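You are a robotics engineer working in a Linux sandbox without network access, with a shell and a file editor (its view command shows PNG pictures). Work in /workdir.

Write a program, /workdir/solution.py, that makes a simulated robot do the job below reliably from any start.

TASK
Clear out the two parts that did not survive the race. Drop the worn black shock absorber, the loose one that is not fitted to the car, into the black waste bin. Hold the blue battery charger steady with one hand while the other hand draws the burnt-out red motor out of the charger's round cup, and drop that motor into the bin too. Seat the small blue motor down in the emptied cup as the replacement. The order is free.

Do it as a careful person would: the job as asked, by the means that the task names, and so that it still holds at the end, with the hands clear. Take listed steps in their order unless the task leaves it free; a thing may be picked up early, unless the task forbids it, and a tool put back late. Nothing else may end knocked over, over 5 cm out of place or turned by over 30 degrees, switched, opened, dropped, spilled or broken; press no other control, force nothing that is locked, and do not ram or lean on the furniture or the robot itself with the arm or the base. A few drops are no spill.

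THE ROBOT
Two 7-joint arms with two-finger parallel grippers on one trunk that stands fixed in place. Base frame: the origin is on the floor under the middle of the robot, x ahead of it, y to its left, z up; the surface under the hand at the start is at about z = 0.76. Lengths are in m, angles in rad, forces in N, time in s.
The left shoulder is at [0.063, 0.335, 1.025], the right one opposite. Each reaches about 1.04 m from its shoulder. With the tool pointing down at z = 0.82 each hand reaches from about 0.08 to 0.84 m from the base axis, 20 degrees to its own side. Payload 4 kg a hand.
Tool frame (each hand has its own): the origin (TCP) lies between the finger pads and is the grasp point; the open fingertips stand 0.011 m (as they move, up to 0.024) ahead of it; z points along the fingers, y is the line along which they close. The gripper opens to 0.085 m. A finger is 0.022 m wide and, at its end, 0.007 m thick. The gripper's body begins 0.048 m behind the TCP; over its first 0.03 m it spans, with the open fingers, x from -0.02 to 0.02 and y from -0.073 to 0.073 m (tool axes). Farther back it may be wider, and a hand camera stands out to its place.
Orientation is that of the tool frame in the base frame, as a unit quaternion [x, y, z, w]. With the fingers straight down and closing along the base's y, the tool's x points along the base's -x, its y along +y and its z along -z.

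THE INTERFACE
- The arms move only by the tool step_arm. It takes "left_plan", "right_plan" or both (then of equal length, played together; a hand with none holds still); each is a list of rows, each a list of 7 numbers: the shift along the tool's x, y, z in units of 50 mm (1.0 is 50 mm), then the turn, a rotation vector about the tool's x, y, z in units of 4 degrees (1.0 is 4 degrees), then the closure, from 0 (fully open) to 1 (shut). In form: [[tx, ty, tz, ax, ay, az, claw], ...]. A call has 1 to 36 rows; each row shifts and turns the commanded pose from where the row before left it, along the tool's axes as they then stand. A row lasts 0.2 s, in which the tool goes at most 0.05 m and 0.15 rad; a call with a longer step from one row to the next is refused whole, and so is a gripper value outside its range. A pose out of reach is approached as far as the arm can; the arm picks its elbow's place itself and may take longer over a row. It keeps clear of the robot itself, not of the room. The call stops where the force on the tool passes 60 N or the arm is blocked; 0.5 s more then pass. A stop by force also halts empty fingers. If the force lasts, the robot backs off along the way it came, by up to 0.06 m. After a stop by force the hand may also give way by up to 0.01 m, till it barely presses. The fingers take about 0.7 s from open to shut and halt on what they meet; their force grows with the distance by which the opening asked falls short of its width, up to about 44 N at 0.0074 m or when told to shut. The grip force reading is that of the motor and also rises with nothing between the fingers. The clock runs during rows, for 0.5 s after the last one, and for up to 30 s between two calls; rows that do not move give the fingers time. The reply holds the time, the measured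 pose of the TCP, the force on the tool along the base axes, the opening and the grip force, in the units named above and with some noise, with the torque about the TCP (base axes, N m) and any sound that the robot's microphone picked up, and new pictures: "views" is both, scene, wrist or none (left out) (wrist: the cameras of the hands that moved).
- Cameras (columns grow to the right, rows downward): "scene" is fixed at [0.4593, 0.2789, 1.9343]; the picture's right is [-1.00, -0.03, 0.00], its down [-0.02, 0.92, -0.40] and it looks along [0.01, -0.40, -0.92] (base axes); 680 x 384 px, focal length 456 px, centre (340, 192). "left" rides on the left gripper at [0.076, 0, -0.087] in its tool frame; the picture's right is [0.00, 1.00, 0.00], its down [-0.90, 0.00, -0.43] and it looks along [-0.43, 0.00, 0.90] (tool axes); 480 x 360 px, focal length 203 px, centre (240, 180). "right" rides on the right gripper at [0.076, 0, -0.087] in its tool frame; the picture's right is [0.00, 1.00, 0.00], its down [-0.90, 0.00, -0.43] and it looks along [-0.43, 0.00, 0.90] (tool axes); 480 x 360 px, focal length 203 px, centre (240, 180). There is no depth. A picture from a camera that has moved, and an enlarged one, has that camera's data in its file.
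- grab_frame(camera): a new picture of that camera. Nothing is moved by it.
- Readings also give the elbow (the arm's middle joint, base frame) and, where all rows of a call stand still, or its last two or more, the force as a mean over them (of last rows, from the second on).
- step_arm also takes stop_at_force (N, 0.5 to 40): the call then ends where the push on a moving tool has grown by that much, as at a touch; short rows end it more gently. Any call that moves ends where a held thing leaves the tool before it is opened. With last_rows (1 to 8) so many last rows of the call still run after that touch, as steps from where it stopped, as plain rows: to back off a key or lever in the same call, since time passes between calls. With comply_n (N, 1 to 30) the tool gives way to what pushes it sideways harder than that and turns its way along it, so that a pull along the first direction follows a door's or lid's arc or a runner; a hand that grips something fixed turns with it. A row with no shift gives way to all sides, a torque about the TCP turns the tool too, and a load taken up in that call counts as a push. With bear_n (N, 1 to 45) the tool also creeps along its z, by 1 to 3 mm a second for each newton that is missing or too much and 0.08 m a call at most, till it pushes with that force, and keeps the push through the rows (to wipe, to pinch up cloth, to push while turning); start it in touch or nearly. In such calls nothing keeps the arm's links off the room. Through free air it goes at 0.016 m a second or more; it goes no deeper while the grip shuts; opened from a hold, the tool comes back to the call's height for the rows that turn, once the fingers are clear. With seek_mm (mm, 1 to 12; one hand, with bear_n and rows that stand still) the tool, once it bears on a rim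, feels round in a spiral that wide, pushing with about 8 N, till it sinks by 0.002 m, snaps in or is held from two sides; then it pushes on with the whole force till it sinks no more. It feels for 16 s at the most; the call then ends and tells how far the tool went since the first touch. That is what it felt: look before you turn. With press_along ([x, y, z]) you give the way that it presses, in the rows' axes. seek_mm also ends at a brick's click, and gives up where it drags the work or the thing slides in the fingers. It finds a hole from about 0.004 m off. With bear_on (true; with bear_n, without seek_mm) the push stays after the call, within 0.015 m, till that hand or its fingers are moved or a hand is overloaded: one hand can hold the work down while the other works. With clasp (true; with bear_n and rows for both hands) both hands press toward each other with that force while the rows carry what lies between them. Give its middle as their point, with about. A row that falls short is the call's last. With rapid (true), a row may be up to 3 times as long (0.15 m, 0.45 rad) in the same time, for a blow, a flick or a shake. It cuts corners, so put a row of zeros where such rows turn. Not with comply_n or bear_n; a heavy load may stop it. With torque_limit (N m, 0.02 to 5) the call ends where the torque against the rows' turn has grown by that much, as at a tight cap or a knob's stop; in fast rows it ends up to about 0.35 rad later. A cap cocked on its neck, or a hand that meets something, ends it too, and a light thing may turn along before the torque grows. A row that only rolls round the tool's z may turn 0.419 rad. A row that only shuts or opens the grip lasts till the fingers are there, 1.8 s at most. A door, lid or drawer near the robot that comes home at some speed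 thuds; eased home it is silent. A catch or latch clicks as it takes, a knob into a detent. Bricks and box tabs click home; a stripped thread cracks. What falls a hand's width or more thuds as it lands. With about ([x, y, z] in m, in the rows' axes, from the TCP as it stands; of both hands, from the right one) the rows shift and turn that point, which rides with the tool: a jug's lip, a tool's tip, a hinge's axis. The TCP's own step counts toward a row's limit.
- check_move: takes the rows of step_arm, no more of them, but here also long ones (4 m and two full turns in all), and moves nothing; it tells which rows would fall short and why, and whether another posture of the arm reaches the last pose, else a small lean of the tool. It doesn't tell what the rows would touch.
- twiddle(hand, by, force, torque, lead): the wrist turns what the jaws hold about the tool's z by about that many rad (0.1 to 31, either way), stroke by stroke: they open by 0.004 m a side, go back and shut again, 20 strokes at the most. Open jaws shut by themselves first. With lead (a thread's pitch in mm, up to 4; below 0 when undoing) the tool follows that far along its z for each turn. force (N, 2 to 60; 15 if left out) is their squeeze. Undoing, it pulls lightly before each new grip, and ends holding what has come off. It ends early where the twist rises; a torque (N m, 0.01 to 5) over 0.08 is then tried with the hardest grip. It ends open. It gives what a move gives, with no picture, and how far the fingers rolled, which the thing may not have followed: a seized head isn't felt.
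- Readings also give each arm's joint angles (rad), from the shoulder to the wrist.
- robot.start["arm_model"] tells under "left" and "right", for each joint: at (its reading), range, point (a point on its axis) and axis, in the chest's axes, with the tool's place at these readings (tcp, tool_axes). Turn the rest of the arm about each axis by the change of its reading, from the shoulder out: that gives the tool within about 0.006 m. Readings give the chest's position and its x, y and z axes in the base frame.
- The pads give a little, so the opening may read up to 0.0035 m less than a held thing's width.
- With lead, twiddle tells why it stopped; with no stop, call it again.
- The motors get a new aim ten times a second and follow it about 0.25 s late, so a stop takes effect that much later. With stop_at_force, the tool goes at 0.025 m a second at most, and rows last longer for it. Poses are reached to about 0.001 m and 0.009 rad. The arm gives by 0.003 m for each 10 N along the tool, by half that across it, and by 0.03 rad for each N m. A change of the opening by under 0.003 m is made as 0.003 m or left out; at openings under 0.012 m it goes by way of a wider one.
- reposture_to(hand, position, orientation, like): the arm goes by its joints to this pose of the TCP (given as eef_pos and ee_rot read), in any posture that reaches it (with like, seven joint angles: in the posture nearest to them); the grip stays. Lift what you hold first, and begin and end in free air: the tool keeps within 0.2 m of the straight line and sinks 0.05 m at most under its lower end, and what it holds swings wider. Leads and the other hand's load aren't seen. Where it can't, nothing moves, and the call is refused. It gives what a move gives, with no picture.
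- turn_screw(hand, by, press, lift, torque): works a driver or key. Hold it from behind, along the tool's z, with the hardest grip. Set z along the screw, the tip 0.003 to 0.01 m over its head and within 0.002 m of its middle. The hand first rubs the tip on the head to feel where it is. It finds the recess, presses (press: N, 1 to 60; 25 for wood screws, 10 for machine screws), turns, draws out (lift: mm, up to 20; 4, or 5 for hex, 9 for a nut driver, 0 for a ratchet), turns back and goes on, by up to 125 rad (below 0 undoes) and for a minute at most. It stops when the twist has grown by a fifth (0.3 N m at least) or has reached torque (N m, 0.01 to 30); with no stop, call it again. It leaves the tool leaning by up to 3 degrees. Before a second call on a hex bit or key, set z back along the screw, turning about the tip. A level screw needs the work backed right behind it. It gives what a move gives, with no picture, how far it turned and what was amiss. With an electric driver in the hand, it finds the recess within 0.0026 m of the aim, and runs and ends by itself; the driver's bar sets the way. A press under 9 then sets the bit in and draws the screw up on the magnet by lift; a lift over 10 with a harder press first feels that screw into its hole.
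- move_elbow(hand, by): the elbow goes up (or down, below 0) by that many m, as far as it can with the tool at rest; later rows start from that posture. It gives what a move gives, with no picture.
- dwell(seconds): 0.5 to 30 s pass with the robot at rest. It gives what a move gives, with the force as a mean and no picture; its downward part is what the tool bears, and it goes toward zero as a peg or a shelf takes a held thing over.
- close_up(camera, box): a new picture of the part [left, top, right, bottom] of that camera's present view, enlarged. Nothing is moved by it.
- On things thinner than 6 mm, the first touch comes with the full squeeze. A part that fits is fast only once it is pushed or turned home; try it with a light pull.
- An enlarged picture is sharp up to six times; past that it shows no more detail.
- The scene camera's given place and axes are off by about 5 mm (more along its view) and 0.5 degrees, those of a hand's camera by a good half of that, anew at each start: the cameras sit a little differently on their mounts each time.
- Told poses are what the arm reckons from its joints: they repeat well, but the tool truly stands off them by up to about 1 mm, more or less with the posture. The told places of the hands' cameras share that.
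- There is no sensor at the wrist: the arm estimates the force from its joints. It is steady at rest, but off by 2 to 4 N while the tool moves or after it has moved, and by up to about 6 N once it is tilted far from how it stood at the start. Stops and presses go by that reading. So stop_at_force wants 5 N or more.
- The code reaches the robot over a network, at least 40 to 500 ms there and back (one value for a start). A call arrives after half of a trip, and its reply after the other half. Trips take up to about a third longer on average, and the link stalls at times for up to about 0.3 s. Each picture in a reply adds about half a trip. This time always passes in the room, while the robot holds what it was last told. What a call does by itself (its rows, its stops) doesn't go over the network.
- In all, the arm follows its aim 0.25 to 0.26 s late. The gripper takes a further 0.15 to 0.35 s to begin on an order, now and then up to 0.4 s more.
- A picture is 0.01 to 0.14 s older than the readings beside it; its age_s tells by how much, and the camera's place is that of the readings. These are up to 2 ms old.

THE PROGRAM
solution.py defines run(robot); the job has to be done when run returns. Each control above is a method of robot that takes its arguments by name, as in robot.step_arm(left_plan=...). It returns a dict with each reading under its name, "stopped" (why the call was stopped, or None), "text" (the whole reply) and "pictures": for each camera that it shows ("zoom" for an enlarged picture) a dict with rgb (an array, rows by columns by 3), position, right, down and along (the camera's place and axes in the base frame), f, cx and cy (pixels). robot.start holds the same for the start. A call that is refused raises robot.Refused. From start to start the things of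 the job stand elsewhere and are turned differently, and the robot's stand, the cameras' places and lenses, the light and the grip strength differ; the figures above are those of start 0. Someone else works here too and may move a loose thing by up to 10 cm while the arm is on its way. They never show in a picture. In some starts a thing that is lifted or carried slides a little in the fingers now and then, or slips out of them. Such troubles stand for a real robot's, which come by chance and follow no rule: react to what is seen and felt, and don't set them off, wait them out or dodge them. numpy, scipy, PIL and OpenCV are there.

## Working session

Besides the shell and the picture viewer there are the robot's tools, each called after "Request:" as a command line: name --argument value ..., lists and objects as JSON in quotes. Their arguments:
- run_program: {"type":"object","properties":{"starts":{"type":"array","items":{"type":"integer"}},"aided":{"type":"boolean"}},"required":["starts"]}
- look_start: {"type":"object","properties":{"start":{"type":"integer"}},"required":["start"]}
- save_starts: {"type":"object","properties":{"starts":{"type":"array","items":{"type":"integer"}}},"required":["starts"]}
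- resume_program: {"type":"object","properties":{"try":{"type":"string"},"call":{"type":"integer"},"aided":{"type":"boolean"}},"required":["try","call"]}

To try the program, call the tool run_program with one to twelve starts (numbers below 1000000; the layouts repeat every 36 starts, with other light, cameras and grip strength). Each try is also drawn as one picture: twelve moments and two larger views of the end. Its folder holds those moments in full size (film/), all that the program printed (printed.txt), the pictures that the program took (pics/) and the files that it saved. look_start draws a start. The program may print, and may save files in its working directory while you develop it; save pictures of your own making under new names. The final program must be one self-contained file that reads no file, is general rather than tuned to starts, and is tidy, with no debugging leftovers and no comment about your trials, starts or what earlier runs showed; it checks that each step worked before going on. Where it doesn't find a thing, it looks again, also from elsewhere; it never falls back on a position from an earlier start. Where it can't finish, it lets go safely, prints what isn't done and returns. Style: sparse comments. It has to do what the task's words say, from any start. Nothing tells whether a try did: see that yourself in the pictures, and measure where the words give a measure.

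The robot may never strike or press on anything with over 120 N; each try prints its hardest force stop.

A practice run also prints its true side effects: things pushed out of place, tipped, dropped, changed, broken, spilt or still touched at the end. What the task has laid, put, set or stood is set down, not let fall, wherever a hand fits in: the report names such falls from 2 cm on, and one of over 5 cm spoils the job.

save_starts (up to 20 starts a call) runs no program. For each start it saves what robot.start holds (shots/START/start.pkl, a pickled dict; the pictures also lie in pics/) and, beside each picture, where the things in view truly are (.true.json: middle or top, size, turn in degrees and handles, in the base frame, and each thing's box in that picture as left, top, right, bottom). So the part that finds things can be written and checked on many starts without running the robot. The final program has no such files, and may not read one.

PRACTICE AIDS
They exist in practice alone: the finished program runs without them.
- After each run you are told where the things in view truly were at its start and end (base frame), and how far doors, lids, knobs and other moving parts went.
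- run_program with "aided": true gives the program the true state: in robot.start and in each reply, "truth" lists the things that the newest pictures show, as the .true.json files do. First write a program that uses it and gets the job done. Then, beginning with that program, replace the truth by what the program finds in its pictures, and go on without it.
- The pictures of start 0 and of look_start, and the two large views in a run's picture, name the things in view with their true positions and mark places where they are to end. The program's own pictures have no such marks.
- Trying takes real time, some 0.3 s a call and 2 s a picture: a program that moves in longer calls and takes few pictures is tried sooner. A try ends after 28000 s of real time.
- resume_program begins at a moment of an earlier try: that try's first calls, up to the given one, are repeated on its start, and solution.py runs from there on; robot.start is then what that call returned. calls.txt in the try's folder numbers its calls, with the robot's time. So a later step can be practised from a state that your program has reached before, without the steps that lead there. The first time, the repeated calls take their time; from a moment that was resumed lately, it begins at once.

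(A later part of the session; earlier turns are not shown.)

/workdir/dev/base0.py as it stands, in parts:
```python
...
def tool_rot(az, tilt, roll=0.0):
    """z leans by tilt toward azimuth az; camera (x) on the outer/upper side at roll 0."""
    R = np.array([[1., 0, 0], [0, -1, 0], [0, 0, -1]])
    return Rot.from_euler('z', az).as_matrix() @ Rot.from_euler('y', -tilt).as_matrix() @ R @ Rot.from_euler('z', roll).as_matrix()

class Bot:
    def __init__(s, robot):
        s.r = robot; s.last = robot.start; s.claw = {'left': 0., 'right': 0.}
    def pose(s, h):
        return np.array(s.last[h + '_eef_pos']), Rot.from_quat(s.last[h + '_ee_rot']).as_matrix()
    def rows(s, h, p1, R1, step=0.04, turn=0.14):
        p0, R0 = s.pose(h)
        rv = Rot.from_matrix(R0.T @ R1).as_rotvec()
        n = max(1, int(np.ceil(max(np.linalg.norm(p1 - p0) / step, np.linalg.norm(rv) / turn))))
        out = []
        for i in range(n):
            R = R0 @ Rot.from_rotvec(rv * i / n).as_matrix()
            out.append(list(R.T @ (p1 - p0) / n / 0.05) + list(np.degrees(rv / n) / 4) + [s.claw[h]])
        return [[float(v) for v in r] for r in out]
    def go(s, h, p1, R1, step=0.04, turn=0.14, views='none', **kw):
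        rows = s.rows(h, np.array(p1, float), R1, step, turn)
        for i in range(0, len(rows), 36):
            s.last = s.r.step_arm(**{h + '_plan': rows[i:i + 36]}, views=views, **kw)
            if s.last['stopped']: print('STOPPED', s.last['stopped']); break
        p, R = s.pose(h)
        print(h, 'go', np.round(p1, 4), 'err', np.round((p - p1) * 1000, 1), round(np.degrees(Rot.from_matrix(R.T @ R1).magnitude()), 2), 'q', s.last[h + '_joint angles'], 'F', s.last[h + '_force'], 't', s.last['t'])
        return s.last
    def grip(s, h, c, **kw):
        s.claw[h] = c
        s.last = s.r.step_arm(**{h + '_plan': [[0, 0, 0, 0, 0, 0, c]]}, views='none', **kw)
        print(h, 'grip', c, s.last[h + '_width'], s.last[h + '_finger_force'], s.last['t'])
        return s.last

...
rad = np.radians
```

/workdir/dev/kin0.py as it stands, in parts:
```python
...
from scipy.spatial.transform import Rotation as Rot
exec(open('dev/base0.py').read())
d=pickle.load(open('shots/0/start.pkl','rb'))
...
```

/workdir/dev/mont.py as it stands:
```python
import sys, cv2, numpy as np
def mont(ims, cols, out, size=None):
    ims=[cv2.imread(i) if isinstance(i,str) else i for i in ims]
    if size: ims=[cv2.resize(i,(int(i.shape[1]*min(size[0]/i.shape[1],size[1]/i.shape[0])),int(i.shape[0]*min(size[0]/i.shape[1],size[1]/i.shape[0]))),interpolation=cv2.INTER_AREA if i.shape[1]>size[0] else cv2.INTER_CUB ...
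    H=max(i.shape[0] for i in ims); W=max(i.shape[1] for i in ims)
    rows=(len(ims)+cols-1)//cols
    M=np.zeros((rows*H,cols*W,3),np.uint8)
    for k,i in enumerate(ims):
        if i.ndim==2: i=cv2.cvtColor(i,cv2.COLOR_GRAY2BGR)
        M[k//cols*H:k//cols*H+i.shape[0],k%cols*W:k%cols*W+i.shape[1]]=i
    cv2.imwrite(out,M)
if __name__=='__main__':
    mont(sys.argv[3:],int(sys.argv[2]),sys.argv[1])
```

View /workdir/v/a.png

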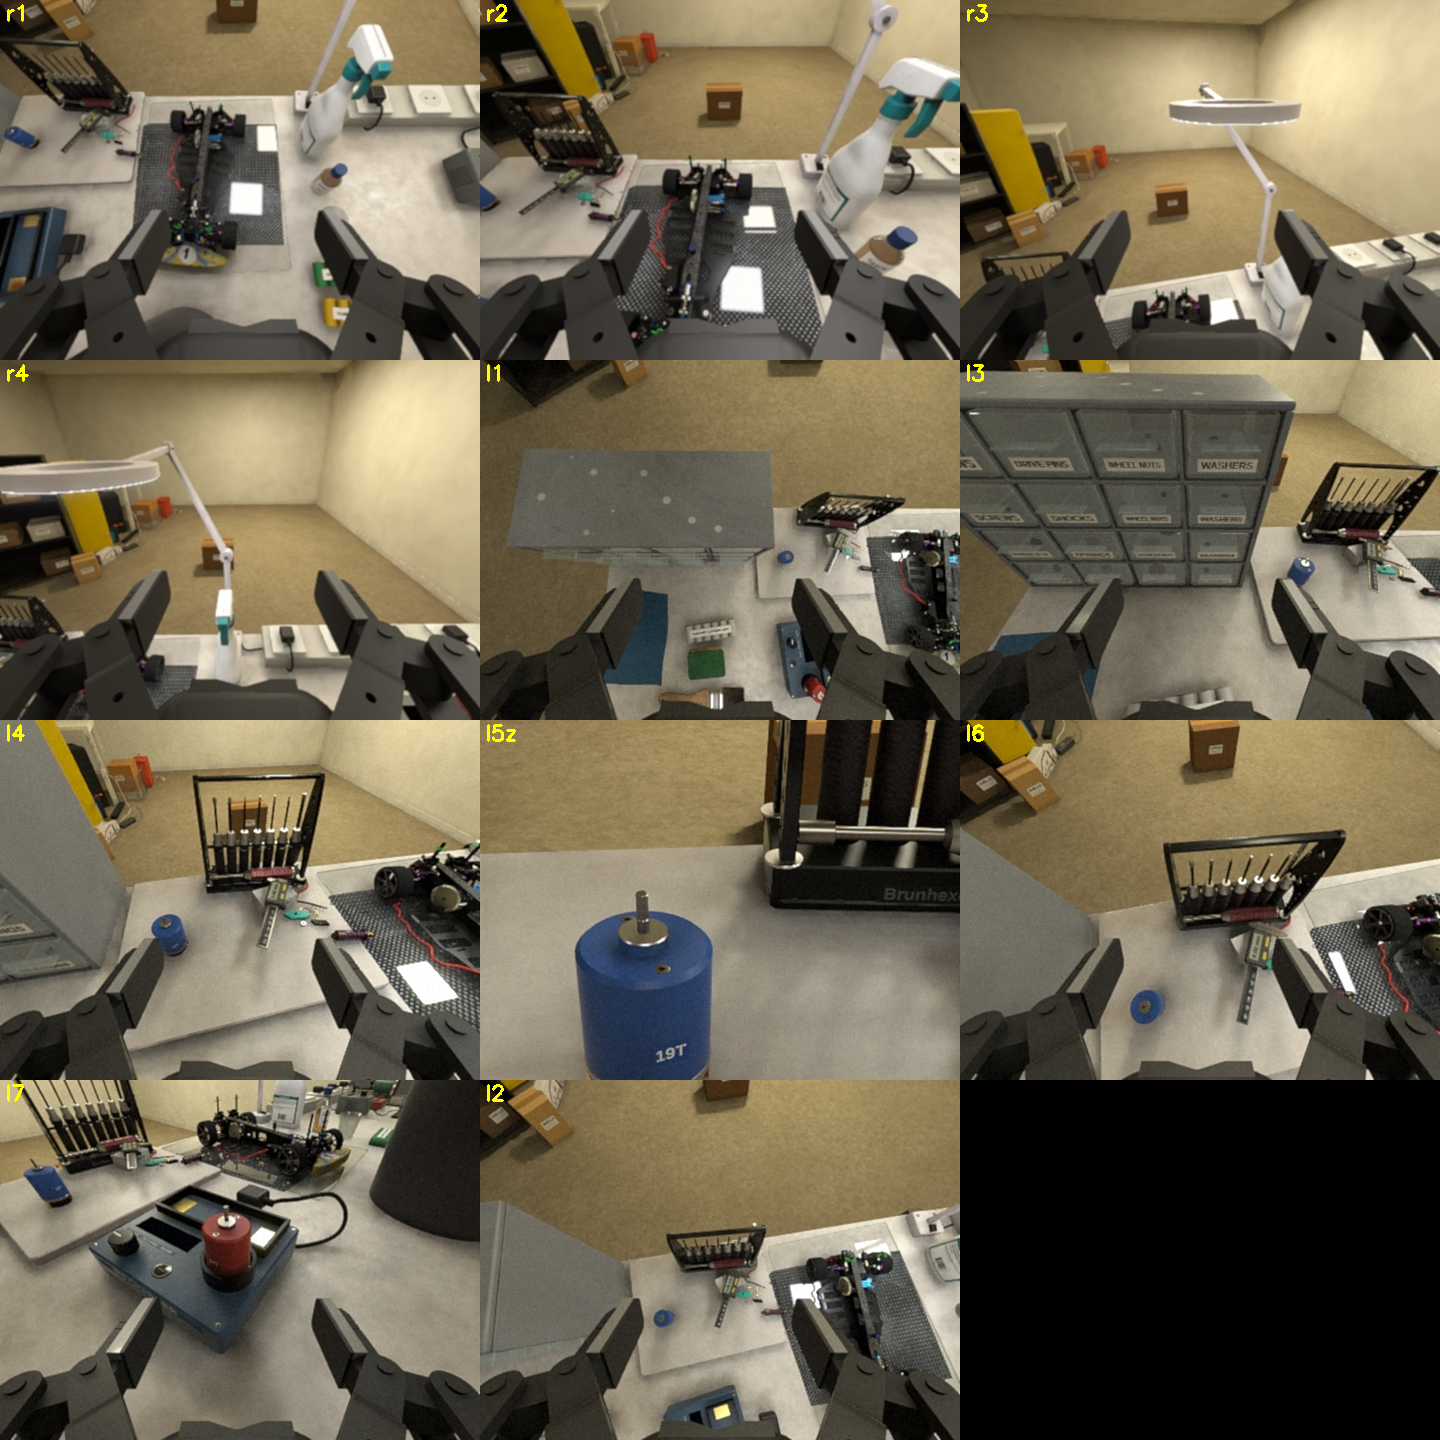

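```bash
cd /workdir && cat > dev/geo.py <<'EOF'
import pickle, numpy as np, cv2, sys, json
sys.path.insert(0,'/workdir/dev')
from mont import mont
def proj(p,X):
    d=np.asarray(X)-p['position']; z=d@p['along']
    return np.stack([p['cx']+p['f']*(d@p['right'])/z,p['cy']+p['f']*(d@p['down'])/z],-1)
def ray(p,u,v):
    d=p['along']+p['right']*(u-p['cx'])/p['f']+p['down']*(v-p['cy'])/p['f']; return d/np.linalg.norm(d)
def onz(p,u,v,z):
    d=ray(p,u,v); return p['position']+d*(z-p['position'][2])/d[2]
def tri(obs):
    A=np.zeros((3,3));b=np.zeros(3)
    for p,u,v in obs:
        d=ray(p,u,v);M=np.eye(3)-np.outer(d,d);A+=M;b+=M@p['position']
    return np.linalg.solve(A,b)
def loadpic(path):
    p={k:(np.array(v) if isinstance(v,list) else v) for k,v in json.load(open(path+'.json')).items()}
    p['rgb']=cv2.imread(path+'.png')[:,:,::-1].copy(); return p
def rectify(p,o,ex,ey,ur,vr,s,grid=None):
    u=np.arange(ur[0],ur[1],1/s); v=np.arange(vr[0],vr[1],1/s)
    U,V=np.meshgrid(u,v)
    X=np.array(o)+U[...,None]*np.array(ex)+V[...,None]*np.array(ey)
    uv=(proj(p,X)-0.5).astype(np.float32)
    im=cv2.remap(p['rgb'][:,:,::-1],uv[...,0],uv[...,1],cv2.INTER_CUBIC)
    if grid:
        im=(255*(im/255.)**0.7).astype(np.uint8)
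        for k in np.arange(np.ceil(ur[0]/grid)*grid,ur[1],grid):
            x=int(round((k-ur[0])*s))
            for kk in np.arange(np.ceil(vr[0]/grid)*grid,vr[1],grid):
                y=int(round((kk-vr[0])*s)); cv2.circle(im,(x,y),1,(0,255,255),-1)
                cv2.putText(im,f'{kk*1000:.0f}',(0,y+4),0,0.35,(0,0,255),1)
            cv2.putText(im,f'{k*1000:.0f}',(x-10,12),0,0.35,(0,0,255),1)
    return im
EOF
python3 -c "
import sys; sys.path.insert(0,'dev')
from geo import *
out,T=pickle.load(open('runs/005_start0/out.pkl','rb'))
P={t:p for t,p,s in out}
print('cab front right top',tri([(P['l1'],773-480,547-360),(P['l3'],1295-960,403-360)]))
for uv in ((773,547),(771,452),(523,449),(508,545)): print(onz(P['l1'],uv[0]-480,uv[1]-360,1.06))
print('ring', tri([(P['r3'],1235-960,111),(P['r4'],72,476-360)]), tri([(P['r3'],1207-960,90),(P['r4'],168,447-360)]),tri([(P['r3'],1271-960,189),(P['r4'],227,555-360)]),tri([(P['r3'],1262-960,273),(P['r1'],310,100)]))
p=loadpic('runs/003_start0/pics/004_zoom')
a=np.radians(-174); ex=[np.cos(a),np.sin(a),0]; ey=[np.sin(a),-np.cos(a),0]
i1=rectify(p,[0.609,0.106,0.802],ex,ey,(-0.1,0.1),(-0.09,0.09),4000,0.01)
p=P['l7z']
c=np.array([0.552,0.121,0.76]); d=c-p['position']; d[2]=0; d/=np.linalg.norm(d)
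i2=rectify(p,c,[d[1],-d[0],0],[0,0,-1],(-0.05,0.05),(-0.13,-0.01),6000,0.01)
mont([i1,i2],2,'v/a.png')
"
```

```text
cab front right top [0.85399617 0.26864918 1.06090717]
[0.85446023 0.2695105  1.06      ]
[1.0126779  0.26558215 1.06      ]
[1.0174439  0.67456371 1.06      ]
[0.85736912 0.67010251 1.06      ]
ring [ 0.82256686 -0.36925462  1.24556751] [ 1.09031382 -0.39366426  1.26929352] [ 0.97761168 -0.52415195  1.05589542] [ 0.90357592 -0.48896713  0.87829853]
```

View /workdir/v/a.png

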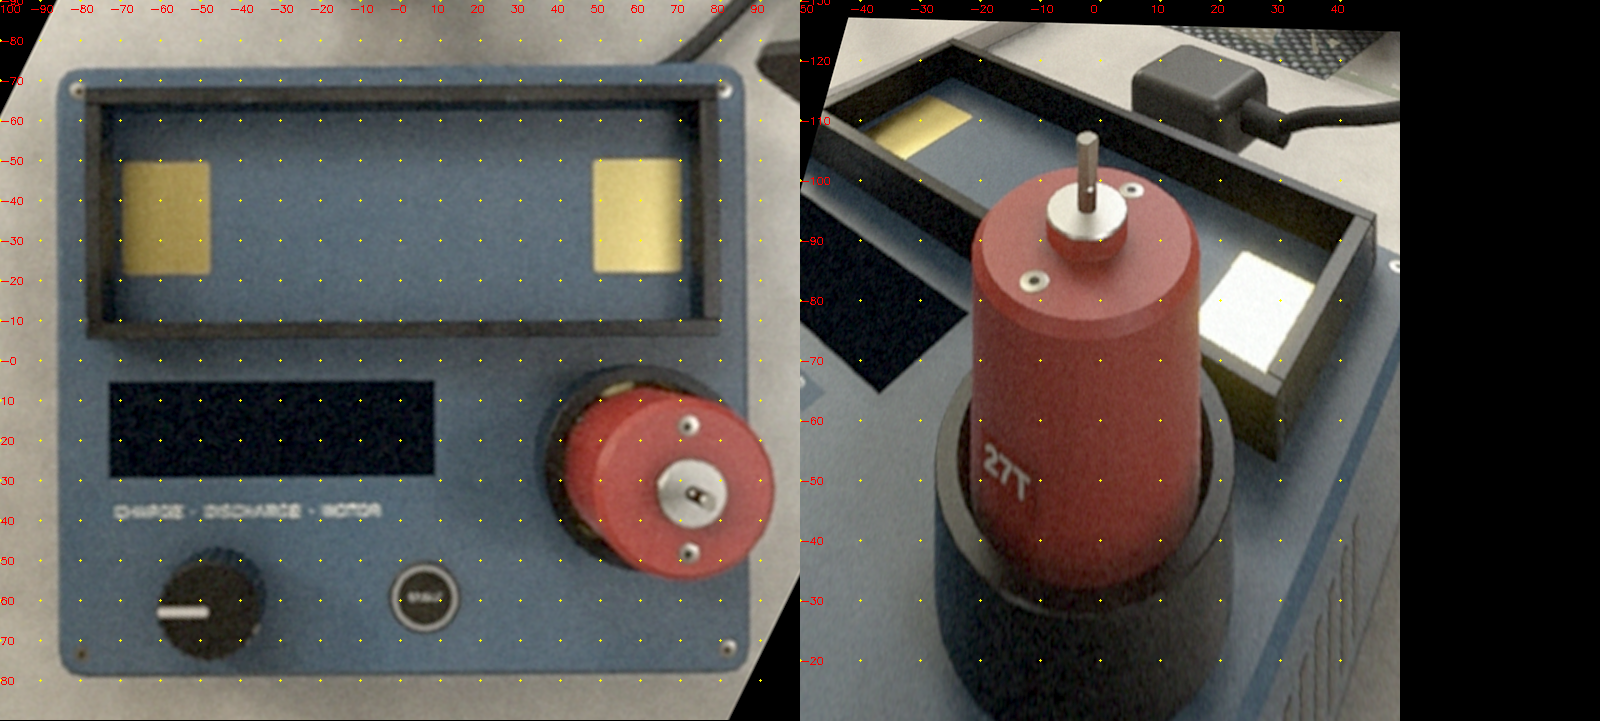

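```bash
cd /workdir && python3 - <<'EOF'
s=open('dev/base0.py').read()
s=s.replace("s.claw = {'left': 0., 'right': 0.}","s.claw = {'left': 0., 'right': 0.}; s.cmd = {h: s.pose(h) for h in s.claw}")
s=s.replace("p0, R0 = s.pose(h)\n        rv","p0, R0 = s.cmd[h]\n        rv")
s=s.replace("        p, R = s.pose(h)\n        print(h, 'go'","        p, R = s.pose(h)\n        s.cmd[h] = (p, R) if s.last['stopped'] or 'bear_n' in kw else (np.array(p1, float), R1)\n        print(h, 'go'")
open('dev/base0.py','w').write(s)
EOF
cat dev/base0.py > solution.py && cat >> solution.py <<'EOF'

def run(robot):
    b = Bot(robot)
    def tr(tag):
        r = robot.grab_frame(camera='scene')
        print(tag, [(t['name'][:5], t['centre'], t['yaw'], t['tilt']) for t in r['truth'] if t['name'] in ('electric motor', 'battery charger')], 'FL', r.get('left_force'), 'FR', r.get('right_force'))
    def extra():
        print('   ', [l for l in b.last['text'].split('\n') if not l.startswith(('left_', 'right_', 'chest', 't:', 'truth'))])
    a = rad(-174); C = np.array([0.609, 0.106, 0.]); ex = np.array([np.cos(a), np.sin(a), 0]); ey = np.array([-np.sin(a), np.cos(a), 0]); Z = np.array([0, 0, 1.])
    b.go('right', [0.45, -0.1, 1.2], tool_rot(rad(96), 0))
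    R = tool_rot(rad(96), rad(25))
    w = C - 0.0735 * ex + 0.038 * ey + Z * 0.802
    b.grip('right', 0.7)
    tip = lambda h: w + Z * h - R[:, 2] * 0.024 + Z * 0.011 * np.sin(rad(25))
    b.go('right', [0.6, -0.0, 1.1], R)
    b.go('right', tip(0.03), R, views='wrist')
    b.go('right', tip(0.003), R, step=0.01)
    b.grip('right', 1.0); tr('pinched')
    b.last = robot.step_arm(right_plan=[[0, 0, 0, 0, 0, 0, 1]] * 5, bear_n=15, bear_on=True, press_along=[float(v) for v in R.T @ -Z], views='none'); extra()
    print(b.last['right_eef_pos'], b.last['right_force'], tip(0)); tr('bear')
    b.go('left', [0.45, 0.25, 1.15], tool_rot(rad(-90), 0))
    R2 = tool_rot(rad(-60), rad(25))
    m = C + 0.055 * ex - 0.022 * ey
    b.grip('left', 0.25)
    b.go('left', m + Z * 0.93 - R2[:, 2] * 0.02, R2, views='both')
    b.go('left', m + Z * 0.848 - R2[:, 2] * 0.003, R2, step=0.02); extra()
    b.grip('left', 1.0); tr('gripped')
    for k in range(8):
        b.go('left', b.cmd['left'][0] + Z * 0.004, R2); extra()
        print('     R', b.last['right_force'])
    b.go('left', b.cmd['left'][0] + Z * 0.05, R2, views='both'); tr('out')
    robot.close_up(camera='left', box=[120, 120, 360, 300])
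    robot.close_up(camera='right', box=[0, 0, 480, 360])
    b.go('left', b.cmd['left'][0] - Z * 0.05, R2)
    b.go('left', b.cmd['left'][0] - Z * 0.04, R2, stop_at_force=8); extra(); tr('down')
    b.last = robot.step_arm(left_plan=[[0, 0, 0, 0, 0, 0, 1]] * 8, bear_n=20, press_along=[float(v) for v in R2.T @ -Z], views='none'); extra(); tr('pressed')
    print(b.last['left_eef_pos'], b.last['left_force'])
EOF
```

```text
(no output)
```

Request:
run_program --starts '[0]' --aided true

```text
start 0: the program ran to its end; ended at 42 s after 32 calls; force stops 0; side effects: charger is still touched; motor is still touched; picture: runs/006_start0/film.png
truly, at the start (base frame, m): shock absorber middle [0.834, -0.078, 0.781], turned -90.0 degrees; waste bin middle [0.415, -0.238, 0.895], turned -76.0 degrees; battery charger middle [0.609, 0.106, 0.79], turned -174.0 degrees; electric motor middle [0.552, 0.121, 0.829], turned -174.0 degrees; electric motor middle [0.864, 0.167, 0.8], turned -70.0 degrees; charger motor cup top [0.552, 0.121, 0.802], turned -174.0 degrees
truly, at the end (base frame, m): shock absorber middle [0.834, -0.078, 0.781], turned -90.0 degrees; waste bin middle [0.415, -0.238, 0.895], turned -76.0 degrees; battery charger middle [0.609, 0.106, 0.79], turned -173.0 degrees; electric motor middle [0.553, 0.121, 0.829], turned -174.0 degrees; electric motor middle [0.864, 0.167, 0.8], turned -70.0 degrees; charger motor cup top [0.552, 0.121, 0.802], turned -173.0 degrees; motor shaft middle [0.553, 0.121, 0.836], turned to -0.0 degrees (shut 0.0, open 360.0); charger start key middle [0.598, 0.16, 0.802], slid to -0.0 (shut 0.0, open 0.002); charger plug middle [0.626, -0.013, 0.781], turned -89.0 degrees; charger mode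 dial middle [0.648, 0.165, 0.81], turned to 0.0 degrees (shut 0.0, open 120.0); battery charger cord middle [0.539, -0.021, 0.789]; plastic pit board middle [0.89, 0.077, 0.767], turned -90.0 degrees; wire connector middle [0.866, -0.046, 0.776], turned -90.0 degrees; key ring middle [0.888, -0.024, 0.777], turned -90.0 degrees; digital caliper middle [0.884, 0.013, 0.805], turned -90.0 degrees; small sealed box middle [0.919, 0.011, 0.786], turned -90.0 degrees
truly, parts that move: charger mode dial turns from 0 (shut) to 120 (open) degrees: 0 at the start, 0 to 0 on the way, 0 at the end; charger start key slides from 0 (shut) to 2 (open) mm: -0 at the start, -0 to -0 on the way, -0 at the end; front right car wheel turns from 0 (shut) to 360 (open) degrees: -0 at the start, -0 to -0 on the way, -0 at the end; front suspension arm turns from 0 (shut) to 6 (open) degrees: -0 at the start, -0 to -0 on the way, -0 at the end; motor shaft turns from 0 (shut) to 360 (open) degrees: -0 at the start, -0 to -0 on the way, -0 at the end
 0.3 q [0.286, 0.567, 0.105, 1.841, -0.752, 0.567, 1.454] F [-0.4, 1.6, -1.8] t 28.4
    ["left joints allow a turn about the tool's z of: [3.316, -4.887]"]
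     R [-7.7, -6.4, 15.1]
left go [0.5514 0.1232 0.8707] err [ 0.4 -0.2 -0.5] 0.2 q [0.291, 0.56, 0.112, 1.836, -0.744, 0.576, 1.442] F [-1.4, -0.4, -1.9] t 29.2
    ["left joints allow a turn about the tool's z of: [3.316, -4.887]"]
     R [-7.8, -6.4, 15.3]
left go [0.5514 0.1232 0.8747] err [-0.7 -0.3 -0.9] 0.2 q [0.295, 0.552, 0.115, 1.836, -0.737, 0.585, 1.433] F [0.9, 0.9, -2.1] t 30.1
    ["left joints allow a turn about the tool's z of: [3.316, -4.887]"]
     R [-7.8, -6.2, 15.1]
left go [0.5514 0.1232 0.8787] err [ 0.4 -0.4 -0.7] 0.22 q [0.298, 0.546, 0.122, 1.829, -0.728, 0.595, 1.421] F [0.3, 0.5, -2.6] t 31.0
    ["left joints allow a turn about the tool's z of: [3.316, -4.887]"]
     R [-7.6, -6.3, 15.3]
left go [0.5514 0.1232 0.8827] err [-0.7  0.1 -0.3] 0.2 q [0.302, 0.538, 0.127, 1.827, -0.721, 0.606, 1.412] F [0.4, 0.1, -1.4] t 32.1
    ["left joints allow a turn about the tool's z of: [3.316, -4.887]"]
     R [-7.7, -6.1, 15.1]
left go [0.5514 0.1232 0.9327] err [-0.6 -0.1 -0.9] 0.3 q [0.34, 0.459, 0.18, 1.765, -0.628, 0.731, 1.292] F [-0.1, 1.4, -0.5] t 33.2
out [('batte', [0.609, 0.106, 0.79], -173.0, 0), ('elect', [0.552, 0.122, 0.91], -174.0, 0), ('elect', [0.864, 0.167, 0.8], -70.0, 0)] FL None FR None
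left go [0.5514 0.1232 0.8827] err [-0.2 -0.5  0.1] 0.22 q [0.312, 0.538, 0.141, 1.826, -0.73, 0.613, 1.417] F [0.3, 1.1, -0.9] t 36.2
STOPPED stopped in row 2 (left hand): the force on the tool changed by as much as was asked; the commanded pose now lies on the row's line, as far along as the tool got
left go [0.5514 0.1232 0.8427] err [-0.4 -0.6  8.1] 0.22 q [0.271, 0.595, 0.08, 1.855, -0.784, 0.527, 1.492] F [-0.5, 1.0, 0.9] t 38.6
    ["left joints allow a turn about the tool's z of: [3.316, -4.887]", "stopped in row 2 (left hand): the force on the tool changed by as much as was asked; the commanded pose now lies on the row's line, as far along as the tool got"]
down [('batte', [0.609, 0.106, 0.79], -173.0, 0), ('elect', [0.552, 0.121, 0.829], -174.0, 0), ('elect', [0.864, 0.167, 0.8], -70.0, 0)] FL None FR None
    ["left joints allow a turn about the tool's z of: [3.316, -4.887]"]
pressed [('batte', [0.609, 0.106, 0.79], -173.0, 0), ('elect', [0.553, 0.121, 0.829], -174.0, 0), ('elect', [0.864, 0.167, 0.8], -70.0, 0)] FL None FR None
[0.5517, 0.1223, 0.851] [-4.5, 1.9, 19.0]
```

```bash
cd /workdir/runs/006_start0 && grep -v "joints allow" printed.txt | head -24 | cut -c1-220; ls pics | grep png | tr '\n' ' '; cd pics; python3 /workdir/dev/mont.py /workdir/v/a.png 3 $(ls *_right.png | sed -n 2p) $(ls *_left.png | sed -n 2,3p) $(ls *_zoom.png) $(ls *_scene.png | tail -1)
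```

```text
right go [ 0.45 -0.1   1.2 ] err [ 0.4 -0.5 -0.1] 0.23 q [0.592, 0.37, 0.115, 0.902, -0.044, 1.873, 1.176] F [0.7, 0.2, -0.9] t 2.8
right grip 0.7 0.0252 0.1 4.5
right go [ 0.6 -0.   1.1] err [-0.1  0.   0.2] 0.11 q [0.354, 0.719, 0.031, 0.726, -0.447, 1.592, 1.311] F [0.8, 0.5, -0.5] t 6.4
right go [0.6871 0.0658 0.8584] err [0.7 0.5 0.7] 0.06 q [0.4, 1.155, 0.037, 0.592, -0.473, 1.295, 1.398] F [3.2, 0.7, -1.7] t 8.5
right go [0.6871 0.0658 0.8314] err [ 0.6 -0.1  0.2] 0.04 q [0.398, 1.176, 0.03, 0.634, -0.475, 1.237, 1.422] F [2.1, -0.1, -1.7] t 9.9
right grip 1.0 0.004 41.0 11.4
pinched [('batte', [0.609, 0.106, 0.79], -173.0, 0), ('elect', [0.552, 0.121, 0.829], -173.0, 0), ('elect', [0.864, 0.167, 0.8], -70.0, 0)] FL None FR None
[0.686, 0.0654, 0.8318] [-8.0, -6.4, 15.4] [0.68712966 0.06580374 0.82840019]
bear [('batte', [0.609, 0.106, 0.79], -173.0, 0), ('elect', [0.552, 0.121, 0.829], -173.0, 0), ('elect', [0.864, 0.167, 0.8], -70.0, 0)] FL None FR None
left go [0.45 0.25 1.15] err [-0.8  0.2  0. ] 0.41 q [0.387, 0.204, 0.25, 1.299, -0.049, 1.651, 1.419] F [-1.8, -0.2, 1.2] t 16.8
left grip 0.25 0.0644 0.0 18.2
left go [0.5478 0.1295 0.9481] err [-0.6  0.6  0.7] 0.22 q [0.344, 0.424, 0.199, 1.758, -0.607, 0.771, 1.276] F [0.0, 0.0, 2.7] t 20.3
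left go [0.5514 0.1232 0.8507] err [-1.  -0.4 -0.2] 0.19 q [0.269, 0.593, 0.079, 1.859, -0.789, 0.524, 1.501] F [0.1, -0.3, 1.3] t 22.2
left grip 1.0 0.0356 43.8 23.7
gripped [('batte', [0.609, 0.106, 0.79], -173.0, 0), ('elect', [0.551, 0.121, 0.829], -174.0, 0), ('elect', [0.864, 0.167, 0.8], -70.0, 0)] FL None FR None
left go [0.5514 0.1232 0.8547] err [-1.  -0.4 -0.4] 0.2 q [0.276, 0.586, 0.087, 1.855, -0.778, 0.536, 1.485] F [0.1, 1.8, -1.9] t 24.9
     R [-7.5, -6.2, 14.8]
left go [0.5514 0.1232 0.8587] err [-1.4 -0.8 -0.4] 0.3 q [0.281, 0.579, 0.094, 1.85, -0.768, 0.546, 1.471] F [0.3, 2.3, -0.1] t 25.8
     R [-7.7, -6.2, 15.2]
left go [0.5514 0.1232 0.8627] err [-0.5  0.1 -0.1] 0.13 q [0.283, 0.572, 0.099, 1.847, -0.761, 0.557, 1.464] F [0.5, 0.4, -1.3] t 26.7
     R [-7.6, -6.2, 15.3]
left go [0.5514 0.1232 0.8667] err [ 0.1 -0.  -0.4] 0.3 q [0.286, 0.567, 0.105, 1.841, -0.752, 0.567, 1.454] F [-0.4, 1.6, -1.8] t 28.4
     R [-7.7, -6.4, 15.1]
left go [0.5514 0.1232 0.8707] err [ 0.4 -0.2 -0.5] 0.2 q [0.291, 0.56, 0.112, 1.836, -0.744, 0.576, 1.442] F [-1.4, -0.4, -1.9] t 29.2
000_left.png 000_right.png 000_scene.png 005_right.png 008_scene.png 010_scene.png 013_left.png 013_scene.png 016_scene.png 026_left.png 026_scene.png 027_scene.png 028_zoom.png 029_zoom.png 033_scene.png 035_scene.png 
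```

View /workdir/v/a.png

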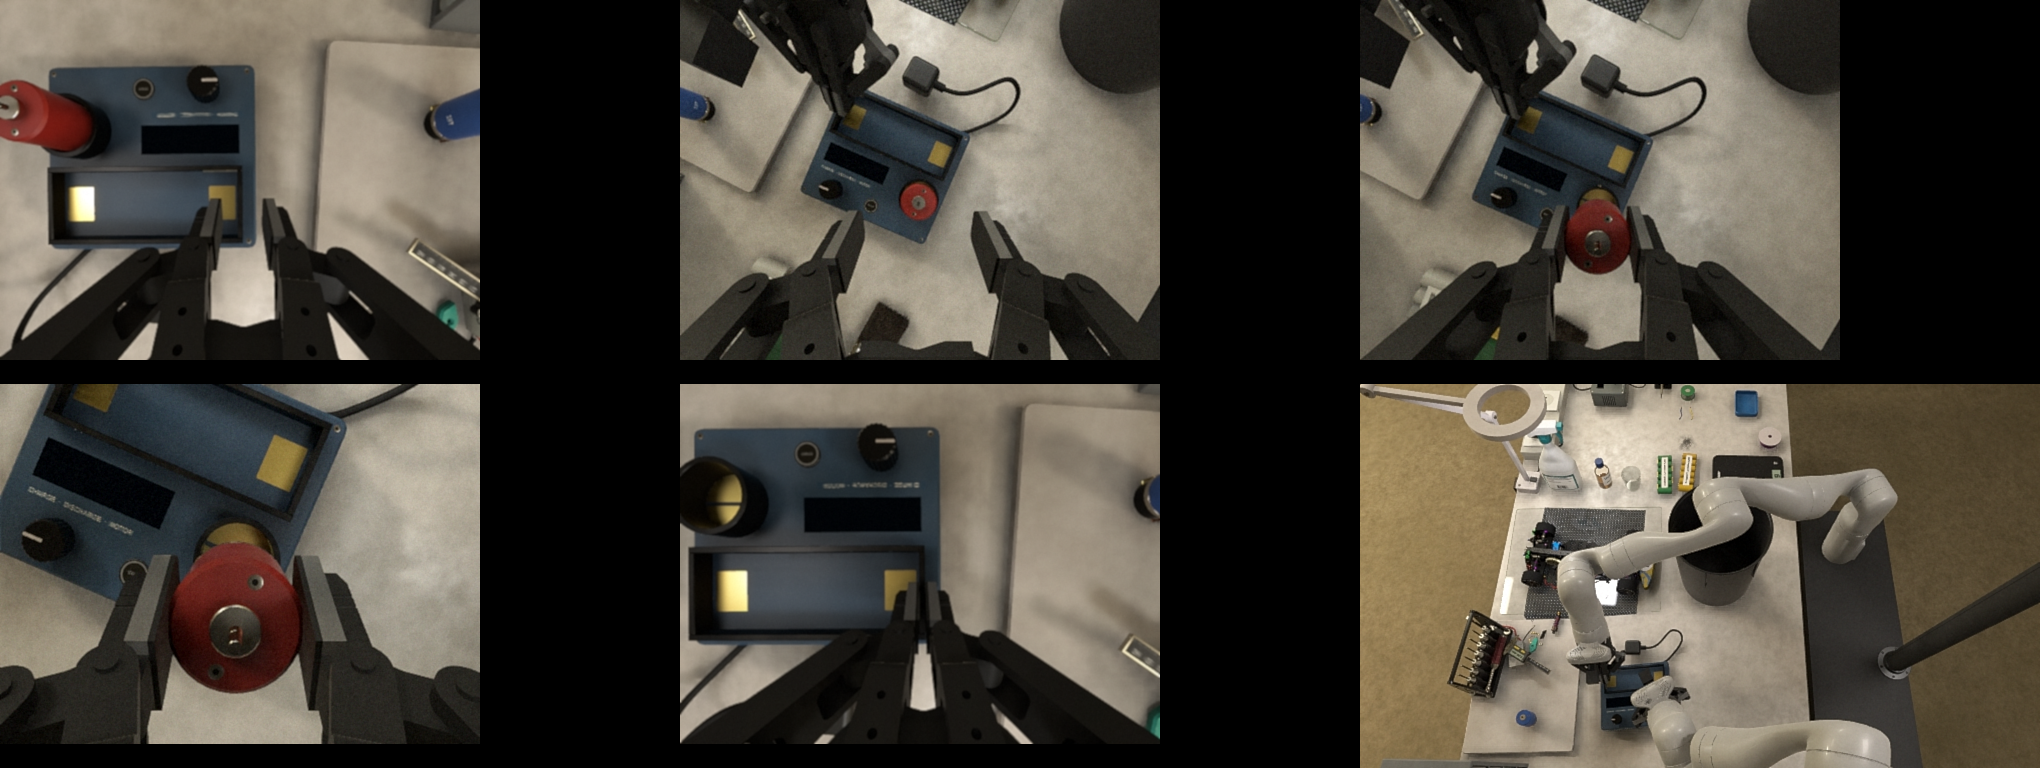

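```bash
cd /workdir && cat >> dev/geo.py <<'EOF'

def truth_of(s):
    T={}
    for c in ('scene','left','right'):
        for th in json.load(open(f'/workdir/shots/{s}/pics/000_{c}.true.json'))['things']:
            if 'size' in th: T[(th['name'],tuple(th.get('centre',th.get('top'))))]=th
    out={}
    for (n,c),th in T.items():
        if n=='electric motor': n='red' if c[2]>0.82 else 'blue'
        out[n]=th
    return out
def bench_of(s):
    """true pose of the pit board's middle (x, y, yaw)"""
    if s%36==15: return np.array([0.89,0.027,0.])
    t=truth_of(s)['shock absorber']; c=np.array(t['centre'][:2])
    if t['yaw']>0: return np.r_[c-[0.056,0.155],np.pi]
    return np.r_[c+[0.056,0.155],0.]
def start_of(s): return pickle.load(open(f'/workdir/shots/{s}/start.pkl','rb'))
EOF
python3 -c "
import sys; sys.path.insert(0,'dev')
from geo import *
ims=[]
for s in range(40):
    p=start_of(s)['pictures']['scene']
    if p['along'][2]>-0.9 or s==15: continue
    b=bench_of(s); c,sn=np.cos(b[2]),np.sin(b[2])
    im=rectify(p,[b[0],b[1],0.763],[-sn,c,0],[c,sn,0],(-1.4,0.75),(-0.8,0.25),700).astype(float)
    m=im.sum(2)>0
    im*=150/np.percentile(im[m],75,axis=0)
    im[~m]=np.nan; ims.append(im.astype(np.float32))
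M=np.nan_to_num(np.nanmedian(np.array(ims),0)).clip(0,255).astype(np.uint8)
for k in np.arange(-1.4,0.75,0.1):
    x=int(round((k+1.4)*700)); cv2.putText(M,f'{k:.1f}',(x-10,12),0,0.4,(0,255,255),1)
    for kk in np.arange(-0.8,0.25,0.1):
        y=int(round((kk+0.8)*700)); cv2.circle(M,(x,y),2,(0,0,255),-1); cv2.putText(M,f'{kk:.1f}',(0,y+4),0,0.4,(0,255,255),1)
out,T=pickle.load(open('runs/005_start0/out.pkl','rb'))
P={t:p for t,p,s in out}
a=rectify(P['l6'],[0.89,0.077,0.805],[0,1,0],[1,0,0],(-0.22,0.22),(-0.15,0.15),1700,0.02)
b=rectify(loadpic('runs/003_start0/pics/010_left'),[0.89,0.077,0.776],[0,1,0],[1,0,0],(-0.42,0.02),(-0.15,0.15),1700,0.02)
cv2.imwrite('v/a.png',np.vstack([M[:,:1490],np.hstack([b[:,:745],a[:,:745]])]))
" 2>&1 | grep -v Warn
```

```text
(no output)
```

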